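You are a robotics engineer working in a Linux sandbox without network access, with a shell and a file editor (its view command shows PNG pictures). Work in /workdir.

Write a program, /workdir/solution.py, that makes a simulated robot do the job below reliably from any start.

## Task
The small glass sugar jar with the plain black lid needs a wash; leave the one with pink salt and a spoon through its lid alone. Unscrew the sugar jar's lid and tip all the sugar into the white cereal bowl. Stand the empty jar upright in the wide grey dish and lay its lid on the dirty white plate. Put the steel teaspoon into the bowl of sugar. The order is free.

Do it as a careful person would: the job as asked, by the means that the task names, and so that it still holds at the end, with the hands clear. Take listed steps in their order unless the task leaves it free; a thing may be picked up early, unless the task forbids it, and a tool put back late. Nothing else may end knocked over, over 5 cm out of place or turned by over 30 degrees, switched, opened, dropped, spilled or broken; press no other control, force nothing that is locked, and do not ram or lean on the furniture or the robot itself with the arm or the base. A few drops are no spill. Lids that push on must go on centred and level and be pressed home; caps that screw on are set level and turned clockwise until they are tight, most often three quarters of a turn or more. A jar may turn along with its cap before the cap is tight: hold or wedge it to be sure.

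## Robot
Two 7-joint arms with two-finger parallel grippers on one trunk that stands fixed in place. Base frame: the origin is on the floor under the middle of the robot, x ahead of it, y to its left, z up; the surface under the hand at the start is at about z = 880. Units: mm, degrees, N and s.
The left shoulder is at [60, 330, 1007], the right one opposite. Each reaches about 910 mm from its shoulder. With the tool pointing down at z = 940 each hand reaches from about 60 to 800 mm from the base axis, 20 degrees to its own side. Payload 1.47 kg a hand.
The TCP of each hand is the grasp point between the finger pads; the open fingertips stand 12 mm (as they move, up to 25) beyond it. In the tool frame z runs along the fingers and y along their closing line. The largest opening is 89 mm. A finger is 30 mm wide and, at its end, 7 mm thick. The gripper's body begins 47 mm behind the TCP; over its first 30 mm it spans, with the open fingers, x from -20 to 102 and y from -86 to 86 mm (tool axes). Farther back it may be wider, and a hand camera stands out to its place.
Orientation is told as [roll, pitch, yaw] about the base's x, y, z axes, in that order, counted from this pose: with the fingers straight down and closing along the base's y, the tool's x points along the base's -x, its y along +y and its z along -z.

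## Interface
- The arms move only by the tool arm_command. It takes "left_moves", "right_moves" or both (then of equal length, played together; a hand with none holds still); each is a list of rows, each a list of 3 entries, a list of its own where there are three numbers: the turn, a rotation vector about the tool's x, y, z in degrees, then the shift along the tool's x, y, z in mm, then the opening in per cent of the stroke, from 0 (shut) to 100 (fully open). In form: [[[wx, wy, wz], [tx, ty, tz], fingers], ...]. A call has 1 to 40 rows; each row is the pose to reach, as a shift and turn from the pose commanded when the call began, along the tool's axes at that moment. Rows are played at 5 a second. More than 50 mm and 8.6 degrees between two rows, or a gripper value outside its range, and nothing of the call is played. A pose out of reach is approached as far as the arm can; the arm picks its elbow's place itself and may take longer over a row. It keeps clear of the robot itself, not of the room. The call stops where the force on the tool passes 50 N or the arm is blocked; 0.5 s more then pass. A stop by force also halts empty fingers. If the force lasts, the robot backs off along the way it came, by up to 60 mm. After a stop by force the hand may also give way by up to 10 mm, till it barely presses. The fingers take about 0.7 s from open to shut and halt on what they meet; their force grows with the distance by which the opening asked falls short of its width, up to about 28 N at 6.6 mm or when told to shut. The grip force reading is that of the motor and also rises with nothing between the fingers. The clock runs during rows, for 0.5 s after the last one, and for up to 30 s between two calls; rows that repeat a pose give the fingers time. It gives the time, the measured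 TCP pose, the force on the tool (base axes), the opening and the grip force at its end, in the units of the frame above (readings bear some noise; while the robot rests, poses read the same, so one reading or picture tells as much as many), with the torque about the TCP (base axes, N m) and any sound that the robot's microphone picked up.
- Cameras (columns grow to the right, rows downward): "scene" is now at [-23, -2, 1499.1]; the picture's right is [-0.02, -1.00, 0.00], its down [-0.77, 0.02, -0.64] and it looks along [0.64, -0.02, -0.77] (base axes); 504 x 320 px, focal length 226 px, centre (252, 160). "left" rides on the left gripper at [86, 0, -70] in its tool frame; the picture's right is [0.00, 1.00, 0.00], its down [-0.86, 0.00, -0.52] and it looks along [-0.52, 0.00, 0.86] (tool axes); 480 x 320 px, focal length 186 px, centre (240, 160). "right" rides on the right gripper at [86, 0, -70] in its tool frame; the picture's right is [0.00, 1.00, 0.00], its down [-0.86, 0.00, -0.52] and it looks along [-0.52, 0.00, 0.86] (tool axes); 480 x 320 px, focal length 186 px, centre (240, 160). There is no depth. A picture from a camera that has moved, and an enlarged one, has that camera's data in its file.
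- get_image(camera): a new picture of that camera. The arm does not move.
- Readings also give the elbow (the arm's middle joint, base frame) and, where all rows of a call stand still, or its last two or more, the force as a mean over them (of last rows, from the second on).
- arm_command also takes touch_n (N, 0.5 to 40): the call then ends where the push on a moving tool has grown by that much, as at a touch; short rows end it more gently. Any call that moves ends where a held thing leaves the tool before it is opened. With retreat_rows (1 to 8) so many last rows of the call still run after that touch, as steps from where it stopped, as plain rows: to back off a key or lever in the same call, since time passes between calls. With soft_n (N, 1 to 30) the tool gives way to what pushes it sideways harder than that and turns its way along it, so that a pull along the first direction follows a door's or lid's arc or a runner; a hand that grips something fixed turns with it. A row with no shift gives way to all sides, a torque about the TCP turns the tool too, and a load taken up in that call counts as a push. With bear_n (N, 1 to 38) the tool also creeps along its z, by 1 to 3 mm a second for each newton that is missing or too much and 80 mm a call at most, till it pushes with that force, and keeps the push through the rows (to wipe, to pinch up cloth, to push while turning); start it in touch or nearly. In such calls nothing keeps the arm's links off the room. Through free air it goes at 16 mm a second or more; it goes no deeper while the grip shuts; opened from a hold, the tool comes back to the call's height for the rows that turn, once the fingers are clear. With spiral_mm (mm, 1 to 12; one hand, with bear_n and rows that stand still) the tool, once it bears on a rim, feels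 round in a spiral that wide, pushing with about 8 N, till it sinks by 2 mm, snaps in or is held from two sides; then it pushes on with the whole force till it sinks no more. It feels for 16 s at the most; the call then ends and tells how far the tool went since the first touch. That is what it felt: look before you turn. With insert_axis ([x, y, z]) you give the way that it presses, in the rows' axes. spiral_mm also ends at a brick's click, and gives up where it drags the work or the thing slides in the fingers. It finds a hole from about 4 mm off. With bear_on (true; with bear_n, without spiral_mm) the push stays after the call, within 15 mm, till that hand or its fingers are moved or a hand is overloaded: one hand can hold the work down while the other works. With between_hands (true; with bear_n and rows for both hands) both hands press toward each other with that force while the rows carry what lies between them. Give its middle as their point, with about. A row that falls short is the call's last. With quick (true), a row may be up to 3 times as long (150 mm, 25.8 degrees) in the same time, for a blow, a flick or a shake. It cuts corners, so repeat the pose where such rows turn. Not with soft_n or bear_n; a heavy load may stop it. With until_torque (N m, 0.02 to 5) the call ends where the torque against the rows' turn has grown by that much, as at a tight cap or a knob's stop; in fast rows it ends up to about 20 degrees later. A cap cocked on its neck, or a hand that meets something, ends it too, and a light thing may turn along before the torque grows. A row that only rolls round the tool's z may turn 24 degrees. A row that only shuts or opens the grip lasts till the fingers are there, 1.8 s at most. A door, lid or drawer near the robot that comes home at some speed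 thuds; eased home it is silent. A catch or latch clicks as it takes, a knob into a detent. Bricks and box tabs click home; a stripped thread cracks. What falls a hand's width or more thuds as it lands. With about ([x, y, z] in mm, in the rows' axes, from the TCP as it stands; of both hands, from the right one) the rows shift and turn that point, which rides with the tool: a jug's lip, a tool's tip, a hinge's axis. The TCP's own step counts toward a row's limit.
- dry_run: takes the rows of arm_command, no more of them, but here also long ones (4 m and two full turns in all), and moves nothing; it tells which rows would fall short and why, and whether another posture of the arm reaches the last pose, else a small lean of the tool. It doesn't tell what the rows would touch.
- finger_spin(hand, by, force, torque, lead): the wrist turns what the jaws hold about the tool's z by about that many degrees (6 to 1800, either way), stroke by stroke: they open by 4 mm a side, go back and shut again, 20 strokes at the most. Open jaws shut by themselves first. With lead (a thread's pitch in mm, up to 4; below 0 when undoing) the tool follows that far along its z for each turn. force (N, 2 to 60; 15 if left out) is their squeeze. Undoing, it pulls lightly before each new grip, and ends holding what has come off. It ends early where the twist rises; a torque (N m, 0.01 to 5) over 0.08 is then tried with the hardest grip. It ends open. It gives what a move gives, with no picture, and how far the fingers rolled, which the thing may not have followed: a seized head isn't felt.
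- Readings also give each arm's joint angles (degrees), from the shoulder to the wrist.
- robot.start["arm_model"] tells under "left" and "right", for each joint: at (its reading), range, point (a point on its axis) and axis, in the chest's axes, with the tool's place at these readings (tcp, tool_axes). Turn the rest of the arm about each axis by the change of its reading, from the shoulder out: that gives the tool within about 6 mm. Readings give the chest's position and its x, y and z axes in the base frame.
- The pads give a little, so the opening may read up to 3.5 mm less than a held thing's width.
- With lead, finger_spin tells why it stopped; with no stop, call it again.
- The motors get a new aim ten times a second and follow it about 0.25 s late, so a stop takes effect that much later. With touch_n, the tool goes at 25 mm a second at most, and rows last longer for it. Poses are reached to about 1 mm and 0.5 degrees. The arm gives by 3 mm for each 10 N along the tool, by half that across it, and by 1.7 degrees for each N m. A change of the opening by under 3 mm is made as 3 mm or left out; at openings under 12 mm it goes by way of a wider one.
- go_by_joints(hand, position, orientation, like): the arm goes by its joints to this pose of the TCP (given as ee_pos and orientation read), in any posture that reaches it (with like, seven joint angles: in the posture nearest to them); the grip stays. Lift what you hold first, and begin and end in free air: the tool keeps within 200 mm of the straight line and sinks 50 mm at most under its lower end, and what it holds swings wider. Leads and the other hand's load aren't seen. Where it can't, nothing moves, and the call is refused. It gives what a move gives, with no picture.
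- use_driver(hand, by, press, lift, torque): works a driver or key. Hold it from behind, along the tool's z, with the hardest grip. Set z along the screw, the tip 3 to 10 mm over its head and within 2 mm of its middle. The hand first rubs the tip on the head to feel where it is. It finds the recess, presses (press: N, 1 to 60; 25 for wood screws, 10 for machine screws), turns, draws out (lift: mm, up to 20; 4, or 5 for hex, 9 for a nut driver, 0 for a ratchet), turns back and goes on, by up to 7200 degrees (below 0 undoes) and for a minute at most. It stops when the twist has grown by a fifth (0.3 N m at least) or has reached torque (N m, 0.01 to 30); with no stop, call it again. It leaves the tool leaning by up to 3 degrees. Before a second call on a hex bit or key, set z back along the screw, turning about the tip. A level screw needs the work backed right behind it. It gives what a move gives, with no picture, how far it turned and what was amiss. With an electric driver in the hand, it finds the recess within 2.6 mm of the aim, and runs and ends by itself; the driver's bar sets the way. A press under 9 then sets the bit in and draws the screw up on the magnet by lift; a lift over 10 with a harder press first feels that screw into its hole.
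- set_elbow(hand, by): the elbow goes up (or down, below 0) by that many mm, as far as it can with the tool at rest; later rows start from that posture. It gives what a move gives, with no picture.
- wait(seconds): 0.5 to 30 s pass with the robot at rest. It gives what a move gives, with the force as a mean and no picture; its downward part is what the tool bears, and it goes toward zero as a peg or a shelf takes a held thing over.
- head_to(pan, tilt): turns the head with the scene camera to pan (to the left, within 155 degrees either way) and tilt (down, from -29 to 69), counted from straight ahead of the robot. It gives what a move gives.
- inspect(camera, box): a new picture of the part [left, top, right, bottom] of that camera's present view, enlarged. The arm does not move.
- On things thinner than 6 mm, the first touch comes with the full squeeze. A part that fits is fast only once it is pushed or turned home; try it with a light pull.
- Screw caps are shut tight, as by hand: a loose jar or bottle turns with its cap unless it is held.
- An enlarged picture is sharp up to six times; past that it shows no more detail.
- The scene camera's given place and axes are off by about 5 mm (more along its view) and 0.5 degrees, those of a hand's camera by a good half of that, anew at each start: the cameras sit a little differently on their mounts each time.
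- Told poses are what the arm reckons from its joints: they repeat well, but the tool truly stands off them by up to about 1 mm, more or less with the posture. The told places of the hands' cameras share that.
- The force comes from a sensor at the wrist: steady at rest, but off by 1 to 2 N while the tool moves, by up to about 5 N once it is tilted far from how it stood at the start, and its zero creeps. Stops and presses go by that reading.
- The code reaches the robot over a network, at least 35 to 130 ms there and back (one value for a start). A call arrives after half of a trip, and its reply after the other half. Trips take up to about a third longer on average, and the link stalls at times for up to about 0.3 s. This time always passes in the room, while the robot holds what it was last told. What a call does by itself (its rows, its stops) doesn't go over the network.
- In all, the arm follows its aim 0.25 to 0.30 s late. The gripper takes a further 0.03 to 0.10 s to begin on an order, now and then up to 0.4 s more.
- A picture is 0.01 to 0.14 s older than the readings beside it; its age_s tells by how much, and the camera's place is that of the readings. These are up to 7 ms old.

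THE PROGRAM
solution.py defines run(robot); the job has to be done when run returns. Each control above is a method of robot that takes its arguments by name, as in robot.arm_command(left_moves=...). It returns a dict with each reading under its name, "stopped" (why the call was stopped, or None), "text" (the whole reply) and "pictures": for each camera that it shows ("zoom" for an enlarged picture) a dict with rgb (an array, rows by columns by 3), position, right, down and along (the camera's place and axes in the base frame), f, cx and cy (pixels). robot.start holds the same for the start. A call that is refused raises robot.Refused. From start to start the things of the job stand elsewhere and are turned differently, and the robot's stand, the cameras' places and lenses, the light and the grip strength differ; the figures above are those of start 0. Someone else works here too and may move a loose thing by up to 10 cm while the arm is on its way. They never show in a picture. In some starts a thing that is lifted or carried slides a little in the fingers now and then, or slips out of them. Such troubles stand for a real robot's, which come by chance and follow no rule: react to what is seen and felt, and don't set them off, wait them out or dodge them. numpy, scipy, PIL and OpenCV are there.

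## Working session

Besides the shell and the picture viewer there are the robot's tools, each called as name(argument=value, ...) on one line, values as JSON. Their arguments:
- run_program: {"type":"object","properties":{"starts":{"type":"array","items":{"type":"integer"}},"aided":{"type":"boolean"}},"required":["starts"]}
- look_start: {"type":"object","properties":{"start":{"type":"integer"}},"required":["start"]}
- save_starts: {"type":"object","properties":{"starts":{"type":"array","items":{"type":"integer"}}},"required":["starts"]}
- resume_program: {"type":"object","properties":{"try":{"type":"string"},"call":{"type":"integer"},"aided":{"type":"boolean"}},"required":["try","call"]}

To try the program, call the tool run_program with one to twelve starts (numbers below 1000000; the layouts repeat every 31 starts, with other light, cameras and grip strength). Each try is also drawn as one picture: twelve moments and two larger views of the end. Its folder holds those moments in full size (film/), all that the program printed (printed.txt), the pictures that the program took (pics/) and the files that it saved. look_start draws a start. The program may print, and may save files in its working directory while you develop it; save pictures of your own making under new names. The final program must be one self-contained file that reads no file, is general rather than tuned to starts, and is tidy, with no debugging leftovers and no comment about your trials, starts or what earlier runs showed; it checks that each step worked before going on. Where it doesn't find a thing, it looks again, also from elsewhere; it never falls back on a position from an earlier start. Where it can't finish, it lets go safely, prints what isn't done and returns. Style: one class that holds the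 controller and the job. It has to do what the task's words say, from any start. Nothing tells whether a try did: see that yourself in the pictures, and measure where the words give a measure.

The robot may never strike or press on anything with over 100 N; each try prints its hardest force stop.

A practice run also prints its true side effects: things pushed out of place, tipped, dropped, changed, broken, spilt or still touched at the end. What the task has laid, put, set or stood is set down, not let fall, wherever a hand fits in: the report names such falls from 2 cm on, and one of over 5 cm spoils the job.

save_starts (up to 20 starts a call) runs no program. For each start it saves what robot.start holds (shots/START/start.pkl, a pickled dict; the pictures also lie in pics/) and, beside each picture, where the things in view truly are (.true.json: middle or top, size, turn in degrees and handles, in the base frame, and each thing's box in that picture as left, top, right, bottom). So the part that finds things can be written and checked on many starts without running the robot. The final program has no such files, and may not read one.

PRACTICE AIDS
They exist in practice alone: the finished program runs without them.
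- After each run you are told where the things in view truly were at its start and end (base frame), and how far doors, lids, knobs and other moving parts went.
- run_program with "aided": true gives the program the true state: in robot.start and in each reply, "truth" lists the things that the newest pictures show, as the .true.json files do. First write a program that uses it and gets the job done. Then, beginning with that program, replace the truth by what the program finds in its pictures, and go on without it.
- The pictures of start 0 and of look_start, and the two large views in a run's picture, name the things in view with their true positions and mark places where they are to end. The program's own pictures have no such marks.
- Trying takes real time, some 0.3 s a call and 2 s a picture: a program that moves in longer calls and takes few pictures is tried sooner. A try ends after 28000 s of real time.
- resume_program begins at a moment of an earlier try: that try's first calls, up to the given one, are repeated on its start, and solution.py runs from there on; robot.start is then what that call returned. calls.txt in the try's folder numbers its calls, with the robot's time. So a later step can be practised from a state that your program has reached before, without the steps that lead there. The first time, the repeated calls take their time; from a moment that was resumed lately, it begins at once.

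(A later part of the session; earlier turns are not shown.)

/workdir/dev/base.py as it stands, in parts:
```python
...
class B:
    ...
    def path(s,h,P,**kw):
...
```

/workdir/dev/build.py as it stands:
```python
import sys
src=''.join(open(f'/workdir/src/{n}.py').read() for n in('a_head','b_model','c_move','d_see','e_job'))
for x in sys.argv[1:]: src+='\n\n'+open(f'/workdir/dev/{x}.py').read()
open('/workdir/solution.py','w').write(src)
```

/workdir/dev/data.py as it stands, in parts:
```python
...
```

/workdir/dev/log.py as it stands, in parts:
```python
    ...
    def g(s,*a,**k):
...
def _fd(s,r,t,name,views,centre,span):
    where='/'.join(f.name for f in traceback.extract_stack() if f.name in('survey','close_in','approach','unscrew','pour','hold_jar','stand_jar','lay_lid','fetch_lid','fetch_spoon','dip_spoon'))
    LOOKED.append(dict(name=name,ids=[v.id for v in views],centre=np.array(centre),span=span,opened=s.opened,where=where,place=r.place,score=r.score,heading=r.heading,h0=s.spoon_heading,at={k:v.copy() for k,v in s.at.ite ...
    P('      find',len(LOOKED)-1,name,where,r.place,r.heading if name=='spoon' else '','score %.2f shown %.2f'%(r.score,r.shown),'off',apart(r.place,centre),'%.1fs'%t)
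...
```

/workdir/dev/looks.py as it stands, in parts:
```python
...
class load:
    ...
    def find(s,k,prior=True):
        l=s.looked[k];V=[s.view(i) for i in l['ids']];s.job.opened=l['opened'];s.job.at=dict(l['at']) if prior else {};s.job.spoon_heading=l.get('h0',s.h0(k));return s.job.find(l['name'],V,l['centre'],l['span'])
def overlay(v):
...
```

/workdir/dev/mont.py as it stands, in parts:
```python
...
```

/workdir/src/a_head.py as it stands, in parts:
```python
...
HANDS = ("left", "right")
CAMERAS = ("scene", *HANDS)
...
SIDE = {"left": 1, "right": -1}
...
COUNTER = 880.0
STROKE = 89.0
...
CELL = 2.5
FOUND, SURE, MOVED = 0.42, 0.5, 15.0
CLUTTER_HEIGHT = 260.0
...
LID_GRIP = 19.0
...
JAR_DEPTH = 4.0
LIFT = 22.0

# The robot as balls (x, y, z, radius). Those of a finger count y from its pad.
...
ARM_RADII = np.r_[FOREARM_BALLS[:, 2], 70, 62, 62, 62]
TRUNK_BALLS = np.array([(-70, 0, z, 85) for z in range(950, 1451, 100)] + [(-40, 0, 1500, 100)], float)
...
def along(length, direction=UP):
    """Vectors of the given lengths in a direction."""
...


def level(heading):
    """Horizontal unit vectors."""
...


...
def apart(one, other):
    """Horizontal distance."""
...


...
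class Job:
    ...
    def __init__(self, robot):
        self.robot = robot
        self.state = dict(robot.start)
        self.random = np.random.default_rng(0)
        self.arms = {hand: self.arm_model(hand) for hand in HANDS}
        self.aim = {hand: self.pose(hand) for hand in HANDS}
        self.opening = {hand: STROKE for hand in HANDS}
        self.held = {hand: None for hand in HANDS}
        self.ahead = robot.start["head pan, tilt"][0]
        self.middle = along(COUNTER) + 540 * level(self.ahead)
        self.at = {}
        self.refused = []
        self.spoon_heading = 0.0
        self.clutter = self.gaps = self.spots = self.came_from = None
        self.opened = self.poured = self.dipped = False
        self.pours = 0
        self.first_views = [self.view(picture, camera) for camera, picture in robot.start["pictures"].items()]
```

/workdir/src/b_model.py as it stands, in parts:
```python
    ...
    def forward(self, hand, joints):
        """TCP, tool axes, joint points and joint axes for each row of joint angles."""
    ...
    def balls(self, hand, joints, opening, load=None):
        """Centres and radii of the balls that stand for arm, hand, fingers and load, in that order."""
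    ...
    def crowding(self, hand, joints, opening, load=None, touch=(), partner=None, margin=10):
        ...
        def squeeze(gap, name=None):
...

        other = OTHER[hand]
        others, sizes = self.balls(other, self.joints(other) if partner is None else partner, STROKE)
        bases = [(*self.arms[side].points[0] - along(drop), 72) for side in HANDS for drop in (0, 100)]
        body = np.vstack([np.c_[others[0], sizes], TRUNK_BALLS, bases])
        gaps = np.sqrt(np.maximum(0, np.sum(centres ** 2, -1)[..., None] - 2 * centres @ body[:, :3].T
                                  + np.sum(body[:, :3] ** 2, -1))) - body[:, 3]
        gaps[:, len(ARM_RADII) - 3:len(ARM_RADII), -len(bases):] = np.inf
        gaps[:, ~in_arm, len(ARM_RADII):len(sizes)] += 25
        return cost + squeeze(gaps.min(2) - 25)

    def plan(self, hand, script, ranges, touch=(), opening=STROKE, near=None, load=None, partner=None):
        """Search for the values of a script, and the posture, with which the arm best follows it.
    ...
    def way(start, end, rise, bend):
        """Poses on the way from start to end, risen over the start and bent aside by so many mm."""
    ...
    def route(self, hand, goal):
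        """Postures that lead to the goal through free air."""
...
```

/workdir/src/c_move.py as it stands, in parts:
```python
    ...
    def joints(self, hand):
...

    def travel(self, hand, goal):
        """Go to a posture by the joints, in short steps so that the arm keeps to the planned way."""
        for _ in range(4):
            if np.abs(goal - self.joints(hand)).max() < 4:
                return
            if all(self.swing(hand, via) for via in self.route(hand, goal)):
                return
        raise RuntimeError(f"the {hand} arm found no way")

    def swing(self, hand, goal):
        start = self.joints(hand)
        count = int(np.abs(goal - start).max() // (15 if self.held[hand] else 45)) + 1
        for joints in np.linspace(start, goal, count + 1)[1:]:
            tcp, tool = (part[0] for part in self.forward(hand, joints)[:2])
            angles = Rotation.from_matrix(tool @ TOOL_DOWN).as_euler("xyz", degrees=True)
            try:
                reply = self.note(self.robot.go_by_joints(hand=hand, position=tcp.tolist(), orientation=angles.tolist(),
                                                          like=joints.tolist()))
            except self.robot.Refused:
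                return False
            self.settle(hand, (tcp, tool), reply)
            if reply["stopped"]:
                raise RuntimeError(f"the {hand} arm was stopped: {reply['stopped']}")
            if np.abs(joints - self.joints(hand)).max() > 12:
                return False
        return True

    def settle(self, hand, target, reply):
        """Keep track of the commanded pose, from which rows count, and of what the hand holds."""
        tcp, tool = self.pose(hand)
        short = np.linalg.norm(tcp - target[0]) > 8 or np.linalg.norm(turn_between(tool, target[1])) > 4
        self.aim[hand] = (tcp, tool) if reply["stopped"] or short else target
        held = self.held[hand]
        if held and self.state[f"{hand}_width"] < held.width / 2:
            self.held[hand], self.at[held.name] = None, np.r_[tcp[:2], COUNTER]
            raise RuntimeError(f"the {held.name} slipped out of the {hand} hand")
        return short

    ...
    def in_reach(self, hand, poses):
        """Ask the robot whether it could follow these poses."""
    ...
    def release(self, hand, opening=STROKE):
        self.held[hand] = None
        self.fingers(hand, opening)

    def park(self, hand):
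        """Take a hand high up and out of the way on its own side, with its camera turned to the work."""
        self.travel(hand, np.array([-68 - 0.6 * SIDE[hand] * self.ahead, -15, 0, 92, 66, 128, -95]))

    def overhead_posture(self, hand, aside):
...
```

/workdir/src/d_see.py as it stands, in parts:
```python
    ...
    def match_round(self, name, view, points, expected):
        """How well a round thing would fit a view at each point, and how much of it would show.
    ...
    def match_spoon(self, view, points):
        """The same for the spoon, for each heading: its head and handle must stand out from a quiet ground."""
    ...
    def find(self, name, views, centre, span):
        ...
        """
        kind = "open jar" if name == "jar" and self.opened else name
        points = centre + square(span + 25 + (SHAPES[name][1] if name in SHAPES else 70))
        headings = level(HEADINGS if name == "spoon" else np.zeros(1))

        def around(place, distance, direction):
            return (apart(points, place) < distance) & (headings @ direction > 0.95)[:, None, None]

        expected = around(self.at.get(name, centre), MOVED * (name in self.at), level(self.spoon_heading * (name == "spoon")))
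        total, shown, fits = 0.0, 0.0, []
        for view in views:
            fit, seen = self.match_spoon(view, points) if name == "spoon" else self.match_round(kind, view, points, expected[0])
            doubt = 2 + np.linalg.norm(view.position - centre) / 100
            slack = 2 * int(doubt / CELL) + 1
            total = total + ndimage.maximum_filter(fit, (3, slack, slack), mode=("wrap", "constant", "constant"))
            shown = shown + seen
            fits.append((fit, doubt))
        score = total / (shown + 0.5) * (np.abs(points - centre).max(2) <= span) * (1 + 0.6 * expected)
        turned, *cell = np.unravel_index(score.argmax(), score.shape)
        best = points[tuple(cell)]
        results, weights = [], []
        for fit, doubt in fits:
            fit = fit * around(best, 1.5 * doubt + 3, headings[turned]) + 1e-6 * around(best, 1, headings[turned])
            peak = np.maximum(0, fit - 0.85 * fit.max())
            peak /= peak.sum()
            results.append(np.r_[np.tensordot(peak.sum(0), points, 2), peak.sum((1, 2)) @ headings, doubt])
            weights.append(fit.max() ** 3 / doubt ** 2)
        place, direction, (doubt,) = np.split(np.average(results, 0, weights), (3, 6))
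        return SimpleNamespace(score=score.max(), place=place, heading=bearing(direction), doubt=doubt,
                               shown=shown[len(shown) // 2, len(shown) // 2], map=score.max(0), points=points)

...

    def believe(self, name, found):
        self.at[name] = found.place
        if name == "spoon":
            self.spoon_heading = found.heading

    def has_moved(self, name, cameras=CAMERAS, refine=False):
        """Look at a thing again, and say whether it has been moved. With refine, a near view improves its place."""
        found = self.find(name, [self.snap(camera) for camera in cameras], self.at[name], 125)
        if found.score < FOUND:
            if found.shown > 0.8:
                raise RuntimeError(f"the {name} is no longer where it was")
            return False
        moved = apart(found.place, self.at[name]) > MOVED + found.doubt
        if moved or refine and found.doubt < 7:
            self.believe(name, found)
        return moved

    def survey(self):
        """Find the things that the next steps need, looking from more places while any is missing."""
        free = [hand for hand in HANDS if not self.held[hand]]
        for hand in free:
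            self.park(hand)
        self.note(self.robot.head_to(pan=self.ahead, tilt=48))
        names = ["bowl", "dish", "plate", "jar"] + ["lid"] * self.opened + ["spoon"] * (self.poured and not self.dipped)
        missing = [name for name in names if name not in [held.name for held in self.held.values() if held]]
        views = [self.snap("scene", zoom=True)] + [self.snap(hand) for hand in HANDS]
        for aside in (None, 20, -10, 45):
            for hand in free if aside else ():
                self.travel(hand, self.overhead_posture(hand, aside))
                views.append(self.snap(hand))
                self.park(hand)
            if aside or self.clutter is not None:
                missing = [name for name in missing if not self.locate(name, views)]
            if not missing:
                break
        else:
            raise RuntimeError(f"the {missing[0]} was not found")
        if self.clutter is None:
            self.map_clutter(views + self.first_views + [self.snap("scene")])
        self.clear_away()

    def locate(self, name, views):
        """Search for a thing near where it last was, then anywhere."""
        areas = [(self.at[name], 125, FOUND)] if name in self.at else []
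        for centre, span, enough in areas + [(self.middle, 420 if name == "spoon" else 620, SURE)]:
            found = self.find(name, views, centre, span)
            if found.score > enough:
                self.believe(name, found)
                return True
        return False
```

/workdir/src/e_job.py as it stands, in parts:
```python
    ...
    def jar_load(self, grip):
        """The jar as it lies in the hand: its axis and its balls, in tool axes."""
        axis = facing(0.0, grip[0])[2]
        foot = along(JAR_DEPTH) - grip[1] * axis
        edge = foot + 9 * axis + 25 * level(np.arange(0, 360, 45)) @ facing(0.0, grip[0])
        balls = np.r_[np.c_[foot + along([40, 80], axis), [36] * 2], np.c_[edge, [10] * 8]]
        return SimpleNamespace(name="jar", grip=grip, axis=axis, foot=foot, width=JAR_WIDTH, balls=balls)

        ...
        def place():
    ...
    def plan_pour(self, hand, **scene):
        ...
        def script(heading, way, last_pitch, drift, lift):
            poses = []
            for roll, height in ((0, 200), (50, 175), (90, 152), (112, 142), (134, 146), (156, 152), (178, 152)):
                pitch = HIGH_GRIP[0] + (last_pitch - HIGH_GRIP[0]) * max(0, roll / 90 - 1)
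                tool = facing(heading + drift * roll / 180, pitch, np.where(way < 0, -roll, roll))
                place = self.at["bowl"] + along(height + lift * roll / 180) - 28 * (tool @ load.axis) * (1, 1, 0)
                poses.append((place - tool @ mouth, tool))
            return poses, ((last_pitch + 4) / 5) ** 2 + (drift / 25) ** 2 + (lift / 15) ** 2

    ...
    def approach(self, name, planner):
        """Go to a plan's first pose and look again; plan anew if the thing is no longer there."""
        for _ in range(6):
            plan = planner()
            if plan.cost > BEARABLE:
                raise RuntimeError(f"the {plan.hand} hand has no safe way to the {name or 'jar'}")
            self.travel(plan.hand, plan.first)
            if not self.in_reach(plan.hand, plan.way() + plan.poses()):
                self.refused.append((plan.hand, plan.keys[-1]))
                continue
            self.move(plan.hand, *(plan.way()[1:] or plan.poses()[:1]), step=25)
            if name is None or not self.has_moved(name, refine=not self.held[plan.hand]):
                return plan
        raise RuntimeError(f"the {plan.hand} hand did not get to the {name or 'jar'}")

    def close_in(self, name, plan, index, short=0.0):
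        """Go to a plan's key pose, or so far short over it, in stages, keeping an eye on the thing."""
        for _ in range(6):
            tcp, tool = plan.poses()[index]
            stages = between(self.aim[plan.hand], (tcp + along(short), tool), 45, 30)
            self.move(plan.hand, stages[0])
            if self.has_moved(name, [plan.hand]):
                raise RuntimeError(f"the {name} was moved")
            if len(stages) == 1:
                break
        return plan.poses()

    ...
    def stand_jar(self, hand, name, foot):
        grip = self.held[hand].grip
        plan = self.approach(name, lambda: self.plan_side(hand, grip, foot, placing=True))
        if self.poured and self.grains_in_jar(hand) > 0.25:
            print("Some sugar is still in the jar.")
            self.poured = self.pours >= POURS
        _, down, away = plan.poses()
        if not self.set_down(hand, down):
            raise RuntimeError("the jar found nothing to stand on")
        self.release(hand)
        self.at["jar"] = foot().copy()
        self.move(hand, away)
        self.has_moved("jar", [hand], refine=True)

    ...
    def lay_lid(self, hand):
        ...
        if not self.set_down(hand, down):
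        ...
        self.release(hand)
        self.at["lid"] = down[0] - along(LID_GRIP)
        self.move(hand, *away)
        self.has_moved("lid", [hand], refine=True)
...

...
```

View /tmp/m.png

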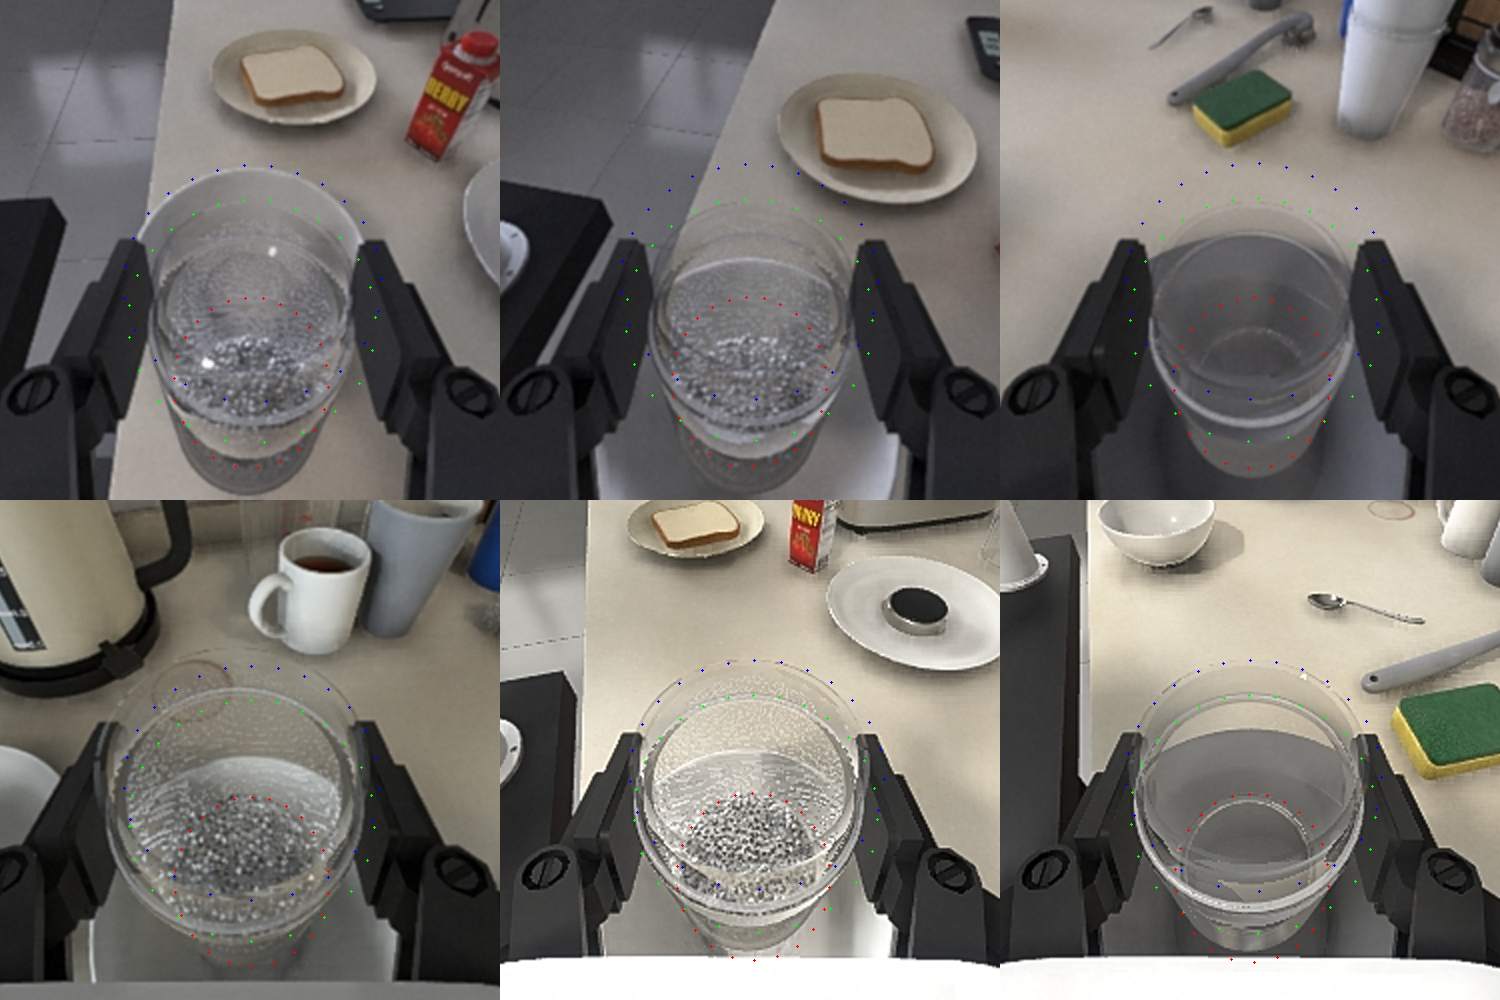

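```bash
cd /workdir && grep -n "swing\|route\|Trouble\|use \|plan " runs/017_start55/log.txt | sed -n 1,90p | cut -c1-200
```

```text
1:      route left 3 [32, 32, 32]
2:      route right 3 [45, 45, 45]
3:      route left 3 [31, 31, 31]
4:      route left 3 [31, 31, 31]
5:      route right 3 [31, 31, 31]
6:      route right 3 [31, 31, 31]
15:      plan plan_side right cost 22.2 [63.7, 61.5] [-32, 13, 33, 136, 104, 62, -149] 0.3s
16:      plan plan_twist left cost 115.5 [-49.8, 107.4, 46.4] [42, 58, 6, 20, -5, 101, 58] 0.6s
17:      plan plan_lid left cost 14.4 [51.0, -1.4, 6.9, 0.0, -34.5] [7, 19, 2, 103, 1, 59, 59] 1.3s
18:      plan plan_side left cost 21.8 [-104.6, 59.1] [-5, 50, 42, 89, 63, 56, -125] 0.3s
19:      plan plan_twist right cost 9.3 [-38.1, 82.7, 8.9] [-97, -44, 90, 91, 44, 90, 135] 0.6s
20:      plan plan_lid right cost 3779.0 [51.4, 13.8, 17.5, 15.0, -122.3] [-132, -69, 170, 23, 11, 73, -8] 1.4s
21:      plan plan_side right cost 9.7 [-16.2, 43.6] [40, 35, 39, 110, -98, 98, 138] 0.3s
22:      plan plan_twist left cost 2.0 [-45.3, 90.3, 3.6] [-30, -11, 56, 113, 9, 73, -39] 0.5s
23:      plan plan_lid left cost 0.6 [-60.6, -0.3, 2.3, 12.5, -30.9] [-43, 36, 65, 101, -36, 67, -28] 1.2s
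24:      plan plan_side left cost 1.6 [-109.3, 61.3] [10, 43, 21, 82, 66, 68, -118] 0.3s
25:      plan plan_side left cost 0.8 [-115.7, 58.2, 0.0, -14.9] [-14, 18, 17, 117, 57, 90, -137] 1.1s
26:      plan plan_side right cost 1.5 [101.5, 61.1] [-26, 29, 26, 104, 58, 81, -129] 0.3s
27:      plan plan_side right cost 1.0 [133.2, 68.7, 0.0, -9.2] [-1, 42, 35, 89, 47, 81, -121] 1.1s
28:      route left 1 [4]
30:      plan plan_side right cost 1.5 [100.1, 61.7] [-24, 28, 24, 106, 60, 81, -130] 0.3s
31:      route right 1 [50]
35:      use jar/r:1 [100.1, 61.7] [-24, 28, 24, 106, 60, 81, -130]
49:      plan plan_side right cost 1.0 [124.4, 55.3, 0.0, -9.1] [-2, 35, 33, 99, 56, 74, -124] 0.9s
52:      use None/r:1 [124.4, 55.3, 0.0, -9.1] [-2, 35, 33, 99, 56, 74, -124]
61:      route left 1 [4]
63:      plan plan_side right cost 1.2 [-16.2, 59.3] [44, 33, 35, 110, -96, 96, 138] 0.3s
64:      route right 3 [84, 73, 82]
65:!! swing failed right [33.1, 17.7, 40.5, 99.9, -69.8, 101.0, 86.1] [46.0, 22.6, 40.1, 107.1, -87.7, 100.6, 127.1] 
66:      route right 3 [19, 10, 11]
67:!! swing failed right [37.0, 16.3, 38.0, 99.0, -78.8, 104.1, 115.8] [46.0, 22.6, 40.1, 107.1, -87.7, 100.6, 127.1] 
68:      route right 3 [5, 9, 9]
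69:!! swing failed right [36.3, 22.2, 36.4, 100.2, -91.1, 109.3, 125.6] [46.0, 22.6, 40.1, 107.1, -87.7, 100.6, 127.1] 
70:      route right 1 [9]
71:!! swing failed right [36.3, 22.2, 36.4, 100.2, -91.1, 109.3, 125.6] [46.0, 22.6, 40.1, 107.1, -87.7, 100.6, 127.1] 
72:Trouble: the right arm found no way.
73:      route left 1 [4]
74:      route right 1 [220]
75:      swing failed right [-21.0, -0.4, 2.0, 95.5, 3.2, 120.3, -6.7] [-80.3, -15.0, 0.0, 92.0, 66.0, 128.0, -95.0] 
76:      route right 1 [88]
85:      plan plan_side right cost 10.5 [-37.1, 54.0] [67, 43, 8, 86, -73, 102, 133] 0.3s
86:      plan plan_twist left cost 2.0 [-43.5, 87.9, 0.0] [-28, -9, 55, 113, 8, 73, -56] 0.5s
87:      plan plan_lid left cost 0.3 [-83.3, 0.5, 0.4, 2.2, -0.5] [-37, 30, 55, 101, -27, 63, -57] 1.2s
88:      route left 1 [4]
90:      plan plan_side right cost 1.2 [-35.7, 56.0] [68, 42, 7, 88, -74, 100, 134] 0.3s
91:      route right 3 [71, 71, 73]
92:!! swing failed right [49.4, 27.7, 7.2, 80.3, -51.4, 114.5, 85.1] [73.0, 37.2, 8.5, 79.0, -73.3, 110.0, 122.3] 
93:      route right 3 [12, 12, 12]
94:!! swing failed right [64.8, 34.0, 8.4, 79.5, -66.1, 111.4, 109.8] [73.0, 37.2, 8.5, 79.0, -73.3, 110.0, 122.3] 
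95:      route right 3 [6, 5, 13]
96:!! swing failed right [60.2, 29.8, 5.4, 78.0, -62.6, 112.1, 112.9] [73.0, 37.2, 8.5, 79.0, -73.3, 110.0, 122.3] 
97:      route right 3 [7, 6, 7]
98:!! swing failed right [64.5, 30.8, 4.8, 75.9, -70.2, 108.8, 121.3] [73.0, 37.2, 8.5, 79.0, -73.3, 110.0, 122.3] 
99:Trouble: the right arm found no way.
100:      route left 1 [4]
101:      route right 1 [216]
110:      plan plan_side right cost 10.5 [-15.1, 57.9] [42, 32, 35, 112, -97, 95, 138] 0.3s
111:      plan plan_twist left cost 2.1 [-45.5, 90.5, 0.0] [-35, -11, 61, 113, 11, 73, -38] 0.5s
112:      plan plan_lid left cost 0.5 [-90.6, -0.6, 1.2, 0.7, -16.9] [-47, 45, 74, 99, -46, 73, -53] 1.3s
113:      route left 1 [4]
115:      plan plan_side right cost 1.2 [-14.9, 56.9] [42, 32, 35, 112, -97, 94, 138] 0.3s
116:      route right 1 [222]
120:      use jar/r:1 [-14.9, 56.9] [42, 32, 35, 112, -97, 94, 138]
132:      plan plan_twist left cost 2.0 [-44.4, 89.6, 5.8] [-30, -10, 56, 113, 9, 73, -36] 0.6s
133:      route left 1 [57]
135:      use None/l:2 [-44.4, 89.6, 5.8] [-30, -10, 56, 113, 9, 73, -36]
161:      plan plan_lid left cost 0.4 [28.7, -0.0, 0.0, 0.0, 2.0] [-37, 30, 54, 101, -27, 63, 55] 1.2s
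166:      use plate/l:0 [28.7, -0.0, 0.0, 0.0, 2.0] [-37, 30, 54, 101, -27, 63, 55]
175:      route left 1 [142]
178:      plan plan_side left cost 32.0 [-115.9, 80.0] [-15, 18, 18, 117, 57, 90, -137] 0.3s
179:      plan plan_pour left cost 10.5 [-132.3, -0.0, 6.1, -21.0, 6.1, 11.2, 129.3] [-16, 27, 49, 102, 48, 88, -70] 1.8s
180:      plan plan_side left cost 2373.1 [-78.3, 33.5, 7.3, 35.7] [-98, -99, 62, 30, 162, 33, -46] 1.5s
181:      plan plan_side right cost 1.1 [-15.2, 58.1] [43, 25, 32, 111, -88, 85, 132] 0.4s
182:      plan plan_pour right cost 3.5 [-40.4, -1.0, -3.0, -2.2, 17.8, 29.0, 67.0] [36, -9, 32, 134, -61, 91, 79] 1.8s
183:      plan plan_side right cost 4.0 [-97.8, 59.8, 12.6, -94.5] [-26, -3, 26, 142, -71, 80, 139] 1.5s
184:      route left 3 [13, 4, 12]
186:      plan plan_side right cost 1.1 [-16.1, 60.0] [42, 26, 33, 110, -88, 86, 132] 0.3s
187:      route right 1 [8]
191:      use jar/r:1 [-16.1, 60.0] [42, 26, 33, 110, -88, 86, 132]
205:      plan plan_pour right cost 4.0 [-24.4, -0.9, 0.0, 0.7, 12.7, 52.5, 17.8] [45, -23, 19, 148, -71, 73, 73] 1.6s
206:      route right 1 [7]
212:      use bowl/r:4 [-24.4, -0.9, 0.0, 0.7, 12.7, 52.5, 17.8] [45, -23, 19, 148, -71, 73, 73]
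223:      plan plan_side right cost 1.2 [-79.7, 57.6, 0.0, 4.8] [12, -17, -15, 156, -90, 72, 137] 1.2s
224:      plan plan_side right cost 1.2 [-99.3, 60.1, 0.0, -4.8] [7, -2, -7, 141, -71, 83, 139] 1.2s
229:      use dish/r:1 [-99.3, 60.1, 0.0, -4.8] [7, -2, -7, 141, -71, 83, 139]
239:      route right 3 [70, 77, 73]
252:      plan plan_pinch left cost 9.4 [16.9, -4.7] [63, 56, -26, 51, 11, 63, 51] 0.2s
253:      plan plan_pinch left cost 8.0 [-16.9, 4.9] [43, 54, 16, 51, -27, 64, -114] 0.2s
254:      plan plan_pinch right cost 2.6 [-0.8, 0.2] [-9, 15, 22, 110, -6, 57, 11] 0.2s
255:      plan plan_pinch right cost 3.7 [1.6, 0.1] [-46, 30, 67, 107, -30, 65, -152] 0.2s
```

```bash
cd /workdir && sed -n 28,75p runs/017_start55/calls.txt | cut -c1-260; grep -n "" runs/017_start55/log.txt | sed -n 53,64p | cut -c1-200; python - <<'E'
import sys,builtins;sys.path[:0]=['/workdir','/workdir/dev']
from looks import *
print=builtins.print
L=load('017_start55');j=L.job
for a,b in [([33.1, 17.7, 40.5, 99.9, -69.8, 101.0, 86.1],None),([37.0, 16.3, 38.0, 99.0, -78.8, 104.1, 115.8],None),([36.3, 22.2, 36.4, 100.2, -91.1, 109.3, 125.6],[46.0, 22.6, 40.1, 107.1, -87.7, 100.6, 127.1]),([64.5, 30.8, 4.8, 75.9, -70.2, 108.8, 121.3],[73.0, 37.2, 8.5, 79.0, -73.3, 110.0, 122.3])]:
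    print(j.forward('right',a)[0].round(), b and j.forward('right',b)[0].round())
print(j.ahead, j.forward('left',np.array([-68 - 0.6 * j.ahead, -15, 0, 92, 66, 128, -95]))[0])
E
```

```text
28 34.7 s go_by_joints
29 39.6 s get_image
30 50.3 s go_by_joints
31 51.1 s arm_command
32 52.8 s go_by_joints
33 54.3 s go_by_joints
34 54.4 s dry_run
35 55.3 s arm_command
36 55.4 s get_image
37 55.5 s get_image
38 55.7 s get_image
39 57.0 s arm_command
40 57.2 s get_image
41 58.5 s arm_command
42 58.6 s get_image
43 59.9 s arm_command
44 60.0 s get_image
45 60.9 s arm_command
46 62.7 s arm_command
47 63.8 s arm_command
48 64.8 s dry_run
49 68.2 s arm_command
50 69.1 s arm_command
51 71.3 s arm_command
52 72.6 s arm_command
53 74.6 s arm_command
54 74.7 s get_image
55 75.7 s go_by_joints
56 76.5 s arm_command
57 79.1 s go_by_joints
58 80.8 s go_by_joints
59 82.3 s go_by_joints
60 83.9 s go_by_joints
61 85.6 s go_by_joints
62 87.4 s go_by_joints
63 88.5 s go_by_joints
64 90.1 s go_by_joints
65 91.2 s go_by_joints
66 92.3 s go_by_joints
67 94.8 s go_by_joints
68 96.5 s go_by_joints
69 98.2 s go_by_joints
70 100.0 s go_by_joints
71 101.7 s go_by_joints
72 102.8 s head_to
73 102.9 s get_image
74 103.1 s inspect
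75 103.2 s get_image
53:        inhand jar [-21.2, 0.2, 13.2] 0 65.5
54:    69.1 set_down right [448.2, 97.9, 979.2] F [0.0, -0.1, -1.3] T [-0.06, -0.04, 0.0] w 65.5 27.9 
55:        inhand jar [-21.1, -0.8, 12.7] 0 65.5
56:    71.3 set_down right [448.8, 97.8, 957.0] F [0.3, 0.1, 0.7] T [-0.04, -0.09, 0.01] w 65.5 27.7 touch
57:    72.6 release right [448.8, 97.8, 957.0] F [0.1, 0.0, 0.9] T [-0.11, -0.05, 0.02] w 88.8 0.1 
58:    74.6 stand_jar right [478.7, 52.2, 1067.5] F [-0.2, -0.1, 0.5] T [-0.05, -0.04, 0.0] w 88.8 0.1 
59:      find 8 jar unscrew/stand_jar [445.0, 103.2, 880.0]  score 1.06 shown 1.00 off 2.5 0.0s
60:        true jar err [-0.0, 1.2] 0 score 1.06 shown 1.00 8 unscrew/stand_jar
61:      route left 1 [4]
62:    76.5 release right [479.0, 52.3, 1067.1] F [0.0, -0.2, 0.5] T [-0.05, -0.02, -0.01] w 88.8 0.2 
63:      plan plan_side right cost 1.2 [-16.2, 59.3] [44, 33, 35, 110, -96, 96, 138] 0.3s
64:      route right 3 [84, 73, 82]
[[ 445.   24. 1071.]] None
[[ 454.   32. 1127.]] None
[[ 492.   20. 1121.]] [[ 385.  120. 1047.]]
[[ 478.   57. 1116.]] [[ 399.  133. 1047.]]
-20.5 [[ 368.12236933  390.35061785 1339.79863085]]
```

```bash
cd /workdir && python - <<'E'
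import sys,builtins;sys.path[:0]=['/workdir','/workdir/dev']
from looks import *
print=builtins.print
L=load('017_start55');j=L.job
park=np.array([-68 - 0.6 * j.ahead, -15, 0, 92, 66, 128, -95])
def gap(q):
    c,r=j.balls('right',np.array(q,float),89);o,s=j.balls('left',park,89)
    bases=[(*j.arms[side].points[0]-along(d),72) for side in HANDS for d in(0,100)]
    body=np.vstack([np.c_[o[0],s],TRUNK_BALLS,bases]);g=np.linalg.norm(c[0][:,None]-body[:,:3],axis=2)-body[:,3]-r[:,None]
    g[len(ARM_RADII)-3:len(ARM_RADII),-4:]=999
    n=len(s);out=[]
    for nm,sl in(('other',slice(0,n)),('trunk',slice(n,n+7)),('bases',slice(n+7,None))):
        G=g[:,sl];a,b=np.unravel_index(G.argmin(),G.shape);out.append(f'{nm} {G.min():.0f} ball{a} vs {b} at {c[0][a].round()}')
    return out
for q in [[46.0, 22.6, 40.1, 107.1, -87.7, 100.6, 127.1],[73.0, 37.2, 8.5, 79.0, -73.3, 110.0, 122.3],[36.3, 22.2, 36.4, 100.2, -91.1, 109.3, 125.6],[64.8, 34.0, 8.4, 79.5, -66.1, 111.4, 109.8],[42, 32, 35, 112, -97, 94, 138]]:
    print(q,gap(q))
for p in L.pics:
    if p['cam']=='scene' and 150<p['state']['time_s']<190: print(p['state']['time_s'],p['state']['right_joint angles'],gap(p['state']['right_joint angles']))
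E
sed -n 76,125p runs/017_start55/calls.txt | tr '\n' ';'
```

```text
[46.0, 22.6, 40.1, 107.1, -87.7, 100.6, 127.1] ['other 38 ball22 vs 10 at [ 130.  195. 1093.]', 'trunk 86 ball3 vs 3 at [ 157.   28. 1230.]', 'bases 61 ball22 vs 0 at [ 130.  195. 1093.]']
[73.0, 37.2, 8.5, 79.0, -73.3, 110.0, 122.3] ['other 34 ball22 vs 10 at [ 183.  288. 1093.]', 'trunk 69 ball5 vs 3 at [ 137.  -26. 1249.]', 'bases 42 ball22 vs 0 at [ 183.  288. 1093.]']
[36.3, 22.2, 36.4, 100.2, -91.1, 109.3, 125.6] ['other 161 ball22 vs 10 at [ 273.  177. 1132.]', 'trunk 157 ball4 vs 3 at [ 215.  -68. 1265.]', 'bases 156 ball7 vs 2 at [ 162. -216. 1262.]']
[64.8, 34.0, 8.4, 79.5, -66.1, 111.4, 109.8] ['other 117 ball0 vs 9 at [ 236.  187. 1145.]', 'trunk 100 ball7 vs 3 at [ 141. -140. 1221.]', 'bases 136 ball22 vs 0 at [ 269.  257. 1123.]']
[42, 32, 35, 112, -97, 94, 138] ['other 125 ball22 vs 10 at [187. 167. 982.]', 'trunk 146 ball3 vs 2 at [ 217.   32. 1149.]', 'bases 94 ball22 vs 0 at [187. 167. 982.]']
153.1 [44.8, 20.1, 39.6, 109.8, -87.7, 97.6, 127.4] ['other 50 ball22 vs 10 at [ 133.  183. 1094.]', 'trunk 85 ball3 vs 3 at [ 157.   17. 1233.]', 'bases 72 ball22 vs 0 at [ 133.  183. 1094.]']
76 103.3 s get_image;77 106.7 s go_by_joints;78 108.3 s arm_command;79 110.9 s go_by_joints;80 112.5 s go_by_joints;81 114.0 s go_by_joints;82 115.7 s go_by_joints;83 117.3 s go_by_joints;84 119.2 s go_by_joints;85 120.3 s go_by_joints;86 122.8 s go_by_joints;87 124.6 s go_by_joints;88 126.3 s go_by_joints;89 127.3 s go_by_joints;90 128.3 s go_by_joints;91 130.0 s go_by_joints;92 131.8 s go_by_joints;93 133.7 s go_by_joints;94 135.3 s go_by_joints;95 137.1 s go_by_joints;96 138.2 s head_to;97 138.3 s get_image;98 138.4 s inspect;99 138.6 s get_image;100 138.7 s get_image;101 142.1 s go_by_joints;102 143.0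 s arm_command;103 145.0 s go_by_joints;104 146.8 s go_by_joints;105 148.5 s go_by_joints;106 150.3 s go_by_joints;107 152.1 s go_by_joints;108 152.2 s dry_run;109 153.1 s arm_command;110 153.2 s get_image;111 153.3 s get_image;112 153.5 s get_image;113 154.8 s arm_command;114 154.9 s get_image;115 156.2 s arm_command;116 156.4 s get_image;117 157.7 s arm_command;118 157.8 s get_image;119 158.7 s arm_command;120 160.3 s arm_command;121 162.3 s go_by_joints;122 163.7 s go_by_joints;123 163.9 s dry_run;124 164.7 s arm_command;125 166.2 s arm_command;
```

```bash
cd /workdir && cp -r src src_017 && python - <<'E'
def sub(f,a,b,n=1):
    s=open(f'src/{f}.py').read();assert s.count(a)>=1,(f,a);assert n==0 or s.count(a)==n,(f,a,s.count(a));open(f'src/{f}.py','w').write(s.replace(a,b))
# clearance for a jar that slides
sub('a_head','LIFT = 22.0\n','LIFT, SLIDE = 30.0, 20.0\n')
sub('e_job','''        """The jar as it lies in the hand: its axis and its balls, in tool axes."""''','''        """The jar as it lies in the hand, with room for it to slide down: its axis and its balls, in tool axes."""''')
sub('e_job','edge = foot + 9 * axis + 25','edge = foot + (9 - SLIDE) * axis + 25')
sub('e_job','foot + along([40, 80], axis), [36] * 2]','foot + along([22, 52, 80], axis), [36] * 3]')
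sub('e_job','((0, 200), (50, 175)','((0, 205), (50, 178)')
# doubt
sub('a_head','        self.at = {}\n','        self.at, self.doubt = {}, {}\n')
sub('a_head','FOUND, SURE, MOVED = 0.42, 0.5, 15.0','FOUND, SURE = 0.42, 0.5\nCLOSE, MOVED, LOST = 7.0, 15.0, 80.0')
sub('d_see',"""        expected = around(self.at.get(name, centre), MOVED * (name in self.at), level(self.spoon_heading * (name == "spoon")))
""","""        known = max(MOVED, self.doubt[name]) if name in self.at else 0
        expected = around(self.at.get(name, centre), known, level(self.spoon_heading * (name == "spoon")))
""")
sub('d_see',"            fits.append((fit, doubt))","            fits.append((fit, seen, doubt))")
sub('d_see',"        for fit, doubt in fits:\n","        for fit, seen, doubt in fits:\n")
sub('d_see',"""            peak /= peak.sum()
""","""            peak /= peak.sum()
            doubt = 2 + (doubt - 2) / max(0.6, seen[tuple(cell)])
""")
sub('d_see',", map=score.max(0), points=points)",")")
sub('d_see','''    def believe(self, name, found):
        self.at[name] = found.place
        if name == "spoon":
            self.spoon_heading = found.heading

    def has_moved(self, name, cameras=CAMERAS, refine=False):
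        """Look at a thing again, and say whether it has been moved. With refine, a near view improves its place."""
''','''    def believe(self, name, found, refine=True):
        """Take over a place that is new or, with refine, better seen than the known one. Says if it is new."""
        new = name not in self.at or apart(found.place, self.at[name]) > MOVED + found.doubt
        if new or refine and found.doubt < max(CLOSE, self.doubt[name]):
            self.at[name], self.doubt[name] = found.place, found.doubt
            if name == "spoon":
                self.spoon_heading = found.heading
        return new

    def has_moved(self, name, cameras=CAMERAS, refine=True):
        """Look at a thing again, and say whether it has been moved."""
''')
sub('d_see','''        moved = apart(found.place, self.at[name]) > MOVED + found.doubt
        if moved or refine and found.doubt < 7:
            self.believe(name, found)
        return moved
''','''        return self.believe(name, found, refine)
''')
sub('d_see',"if not self.locate(name, views)]","if not self.locate(name, views, widely=len(views) > 5)]")
sub('d_see','''    def locate(self, name, views):
        """Search for a thing near where it last was, then anywhere."""
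        areas = [(self.at[name], 125, FOUND)] if name in self.at else []
        for centre, span, enough in areas + [(self.middle, 420 if name == "spoon" else 620, SURE)]:
''','''    def locate(self, name, views, widely):
        """Search for a thing near where it last was, or else anywhere."""
        areas = [(self.at[name], 125, FOUND)] if name in self.at else []
        if widely or not areas:
            areas.append((self.middle, 420 if name == "spoon" else 620, SURE))
        for centre, span, enough in areas:
''')
sub('c_move','''            self.held[hand], self.at[held.name] = None, np.r_[tcp[:2], COUNTER]
''','''            self.held[hand] = None
            self.at[held.name], self.doubt[held.name] = np.r_[tcp[:2], COUNTER], LOST
''')
sub('e_job','not self.has_moved(name, refine=not self.held[plan.hand])','not self.has_moved(name)')
sub('e_job','self.has_moved(name, [plan.hand]):','self.has_moved(name, [plan.hand], refine=False):')
sub('e_job',', refine=True)',')',3)
sub('e_job','''        self.at["jar"] = foot().copy()
''','''        self.at["jar"], self.doubt["jar"] = foot().copy(), MOVED
''')
sub('e_job','''        self.at["lid"] = down[0] - along(LID_GRIP)
''','''        self.at["lid"], self.doubt["lid"] = down[0] - along(LID_GRIP), MOVED
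''')
# travel
sub('c_move','''    def travel(self, hand, goal):
        """Go to a posture by the joints, in short steps so that the arm keeps to the planned way."""
        for _ in range(4):
            if np.abs(goal - self.joints(hand)).max() < 4:
                return
            if all(self.swing(hand, via) for via in self.route(hand, goal)):
                return
        raise RuntimeError(f"the {hand} arm found no way")
''','''    def off_posture(self, hand, goal):
        """How far the arm's parts are from where they would be in a posture."""
        centres = self.balls(hand, np.array([self.joints(hand), goal]), STROKE)[0]
        return np.linalg.norm(centres[0] - centres[1], axis=1).max()

    def travel(self, hand, goal):
        """Go to a posture by the joints, in short steps so that the arm keeps to the planned way. Says if it got there."""
        for _ in range(3):
            if self.off_posture(hand, goal) < 20 or all(self.swing(hand, via) for via in self.route(hand, goal)):
                return True
        return False
''')
sub('c_move','if np.abs(joints - self.joints(hand)).max() > 12:','if self.off_posture(hand, joints) > 50:')
sub('c_move','''        self.travel(hand, np.array([-68 - 0.6 * SIDE[hand] * self.ahead, -15, 0, 92, 66, 128, -95]))
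''','''        if not self.travel(hand, np.array([-68 - 0.6 * SIDE[hand] * self.ahead, -15, 0, 92, 66, 128, -95])):
            raise RuntimeError(f"the {hand} arm could not get out of the way")
''')
sub('e_job','''            self.travel(plan.hand, plan.first)
            if not self.in_reach(plan.hand, plan.way() + plan.poses()):
''','''            if not (self.travel(plan.hand, plan.first) and self.in_reach(plan.hand, plan.way() + plan.poses())):
''')
sub('b_model','''        gaps[:, ~in_arm, len(ARM_RADII):len(sizes)] += 25
        return cost + squeeze(gaps.min(2) - 25)''','''        gaps[:, ~in_arm, :len(ARM_RADII)] -= 15
        gaps[:, ~in_arm, len(ARM_RADII):len(sizes)] += 25
        return cost + squeeze(gaps.min(2) - 25)''')
E
grep -n "map\b\|\.points" dev/*.py | head
```

```text
dev/base.py:30:        return [[list(map(float,Rot.from_matrix(Rc.T@R).as_rotvec(degrees=True))),list(map(float,Rc.T@(p-p0))),float(g)] for p,R in poses]
dev/base.py:71:        d=b.upd(b.r.go_by_joints(hand=h,position=list(map(float,p)),orientation=list(map(float,R2rpy(R))),like=list(map(float,like))));b.show(h,'GJ');b.cmd[h]=(np.array(p,float),R)
dev/e2.py:15:            d=b.upd(robot.go_by_joints(hand=h,position=list(map(float,p)),orientation=list(map(float,R2rpy(R))),**kw));b.show(h,'GJ')
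dev/e5.py:10:            try: b.upd(robot.go_by_joints(hand=h,position=list(map(float,p[0])),orientation=list(map(float,R2rpy(R[0]))),like=list(map(float,np.degrees(qi)))))
dev/e6.py:11:            d=b.upd(robot.go_by_joints(hand=h,position=list(map(float,p[-1])),orientation=list(map(float,R2rpy(R[-1]))),like=list(map(float,np.degrees(q)))))
dev/fake.py:43:    for n in map(int,sys.argv[1:]):
dev/rect.py:15:        im=cv2.remap(pic['rgb'][:,:,::-1],uv[...,0],uv[...,1],cv2.INTER_CUBIC);im=(255*(im/255.)**.6).astype(np.uint8)
dev/t10.py:12:            sx=cv2.remap(gx,u,None,1);sy=cv2.remap(gy,u,None,1);n=sx*t[...,1]-sy*t[...,0];tt=sx*t[...,0]+sy*t[...,1]
dev/t11.py:9:        crops.append(cv2.resize(cv2.getRectSubPix(v.rgb[:,:,::-1].copy(),(2*s,2*s),tuple(map(float,u))),(250,250),interpolation=cv2.INTER_CUBIC))
dev/t12.py:30:        c=np.array(l['truth']['centre'],float);d=apart(f.points,c)
```

```bash
cd /workdir && python - <<'E'
def sub(f,a,b,n=1):
    s=open(f'src/{f}.py').read();assert s.count(a)>=1,(f,a);assert n==0 or s.count(a)==n,(f,a,s.count(a));open(f'src/{f}.py','w').write(s.replace(a,b))
sub('d_see',"widely=len(views) > 5)]","widely=attempt > 1)]")
sub('d_see',"for aside in (None, 20, -10, 45):","for attempt, aside in enumerate((None, 20, -10, 45)):")
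sub('d_see',"""            fit, seen = self.match_spoon(view, points) if name == "spoon" else self.match_round(kind, view, points, expected[0])
""","""            if name == "spoon":
                fit, seen = self.match_spoon(view, points)
            else:
                fit, seen = self.match_round(kind, view, points, expected[0] & (known < LOST))
""")
E
sed -i "s/s.job.at=dict(l\['at'\]) if prior else {};/s.job.at=dict(l['at']) if prior else {};s.job.doubt=l.get('doubt') or {n:5 for n in s.job.at};/" dev/looks.py
sed -i "s/h0=s.spoon_heading,/h0=s.spoon_heading,doubt=dict(s.doubt),/" dev/log.py
python dev/build.py log && cd /tmp && (timeout 560 python /workdir/dev/fake.py $(seq 0 2 30) > /tmp/fa.txt 2>&1 & timeout 560 python /workdir/dev/fake.py $(seq 1 2 29) > /tmp/fb.txt 2>&1; wait; sort -n /tmp/fa.txt /tmp/fb.txt | cut -c1-200)
```

```text
0 cpu 27 t 172  jar/r:3 None/l:3 plate/l:1 jar/r:2 bowl/r:8 dish/r:22 spoon/r:3 bowl/r:1
1 cpu 33 t 191  jar/l:2 None/l:2 jar/r:1 None/l:3 plate/l:0 jar/r:1 bowl/r:8 dish/r:24 spoon/r:3 bowl/r:0
2 cpu 33 t 189  jar/l:2 None/l:2 jar/r:1 None/l:2 plate/l:0 jar/r:1 bowl/r:7 dish/r:24 spoon/r:3 bowl/r:1
3 cpu 38 t 207  jar/l:2 None/l:2 jar/r:6 None/l:4 plate/l:1 jar/l:2 bowl/l:6 None/l:3 jar/r:7 dish/r:24 spoon/r:3 bowl/r:0
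4 cpu 27 t 171  jar/l:6 None/r:6 plate/r:3 jar/r:4 bowl/r:6 dish/r:24 spoon/r:2 bowl/r:2
5 cpu 24 t 171  jar/r:1 None/l:2 plate/l:0 jar/r:1 bowl/r:6 dish/r:20 spoon/r:3 bowl/r:1
6 cpu 28 t 168  jar/r:2 None/l:6 plate/l:1 jar/r:1 bowl/r:7 dish/r:24 spoon/r:2 bowl/r:1
7 cpu 26 t 163  jar/r:1 None/l:2 plate/l:1 jar/r:1 bowl/r:7 dish/r:24 spoon/r:5 bowl/r:3
8 cpu 36 t 182  jar/l:2 None/l:2 jar/r:7 None/l:5 plate/l:1 jar/r:1 bowl/r:7 dish/r:24 spoon/r:3 bowl/r:1
9 cpu 36 t 189  jar/l:2 None/l:2 jar/r:1 None/l:3 plate/l:0 jar/r:1 bowl/r:6 dish/r:13 spoon/r:4 bowl/r:1
10 cpu 26 t 163  jar/r:1 None/l:2 plate/l:0 jar/r:1 bowl/r:5 dish/r:24 spoon/r:3 bowl/r:1
11 cpu 27 t 172  jar/r:3 None/l:4 plate/l:1 jar/r:2 bowl/r:7 dish/r:23 spoon/r:2 bowl/r:0
12 cpu 32 t 189  jar/l:2 None/l:2 jar/r:1 None/l:3 plate/l:0 jar/r:1 bowl/r:6 dish/r:13 spoon/r:2 bowl/r:1
13 cpu 23 t 167  jar/r:1 None/l:3 plate/l:4 jar/r:1 bowl/r:6 dish/r:20 spoon/r:4 bowl/r:2
14 cpu 28 t 169  jar/r:1 None/l:3 plate/l:0 jar/r:1 bowl/r:6 dish/r:23 spoon/l:2 bowl/l:1
15 cpu 25 t 172  jar/r:1 None/l:3 plate/l:0 jar/r:1 bowl/r:6 dish/r:9 spoon/r:3 bowl/r:1
16 cpu 26 t 166  jar/r:6 None/l:4 plate/l:1 jar/r:2 bowl/r:6 dish/r:23 spoon/r:2 bowl/r:0
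17 cpu 25 t 178  jar/r:1 None/l:3 plate/l:0 jar/r:1 bowl/r:7 dish/r:24 spoon/r:3 bowl/r:0
18 cpu 26 t 169  jar/r:1 None/l:3 plate/l:0 jar/r:1 bowl/r:5 dish/r:24 spoon/r:2 bowl/r:2
19 cpu 25 t 163  jar/r:1 None/l:3 plate/l:5 jar/r:1 bowl/r:7 dish/r:24 spoon/r:7 bowl/r:4
20 cpu 41 t 191  jar/l:2 None/l:3 jar/r:6 None/l:4 plate/l:1 jar/r:1 bowl/r:7 None/r:4 jar/r:5 dish/r:24 spoon/r:3 bowl/r:3
21 cpu 27 t 170  jar/r:1 None/l:4 plate/l:3 jar/r:1 bowl/r:7 dish/r:23 spoon/r:3 bowl/r:2
22 cpu 26 t 167  jar/r:1 None/l:3 plate/l:0 jar/r:1 bowl/r:7 dish/r:21 spoon/r:2 bowl/r:2
23 cpu 28 t 169  jar/r:1 None/l:3 plate/l:3 jar/r:1 bowl/r:7 dish/r:22 spoon/r:4 bowl/r:2
24 cpu 32 t 187  jar/l:2 None/l:2 jar/r:1 None/l:2 plate/l:0 jar/r:1 bowl/r:6 dish/r:17 spoon/r:3 bowl/r:3
25 cpu 29 t 171  jar/r:3 None/l:10 plate/l:2 jar/r:2 bowl/r:8 dish/r:9 spoon/r:3 bowl/r:2
26 cpu 33 t 192  jar/l:2 None/l:3 jar/r:1 None/l:3 plate/l:0 jar/r:1 bowl/r:7 dish/r:23 spoon/r:3 bowl/r:2
27 cpu 24 t 167  jar/r:4 None/l:3 plate/l:1 jar/l:1 bowl/l:6 dish/l:14 spoon/l:2 bowl/l:1
28 cpu 26 t 168  jar/r:1 None/l:3 plate/l:3 jar/r:1 bowl/r:8 dish/r:8 spoon/r:5 bowl/r:2
29 cpu 32 t 190  jar/l:2 None/l:3 jar/r:1 None/l:3 plate/l:0 jar/r:1 bowl/r:8 dish/r:23 spoon/r:3 bowl/r:2
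30 cpu 29 t 191  jar/l:2 None/l:3 jar/r:8 None/l:5 plate/l:1 jar/l:1 bowl/l:6 dish/l:10 spoon/r:2 bowl/r:1
```

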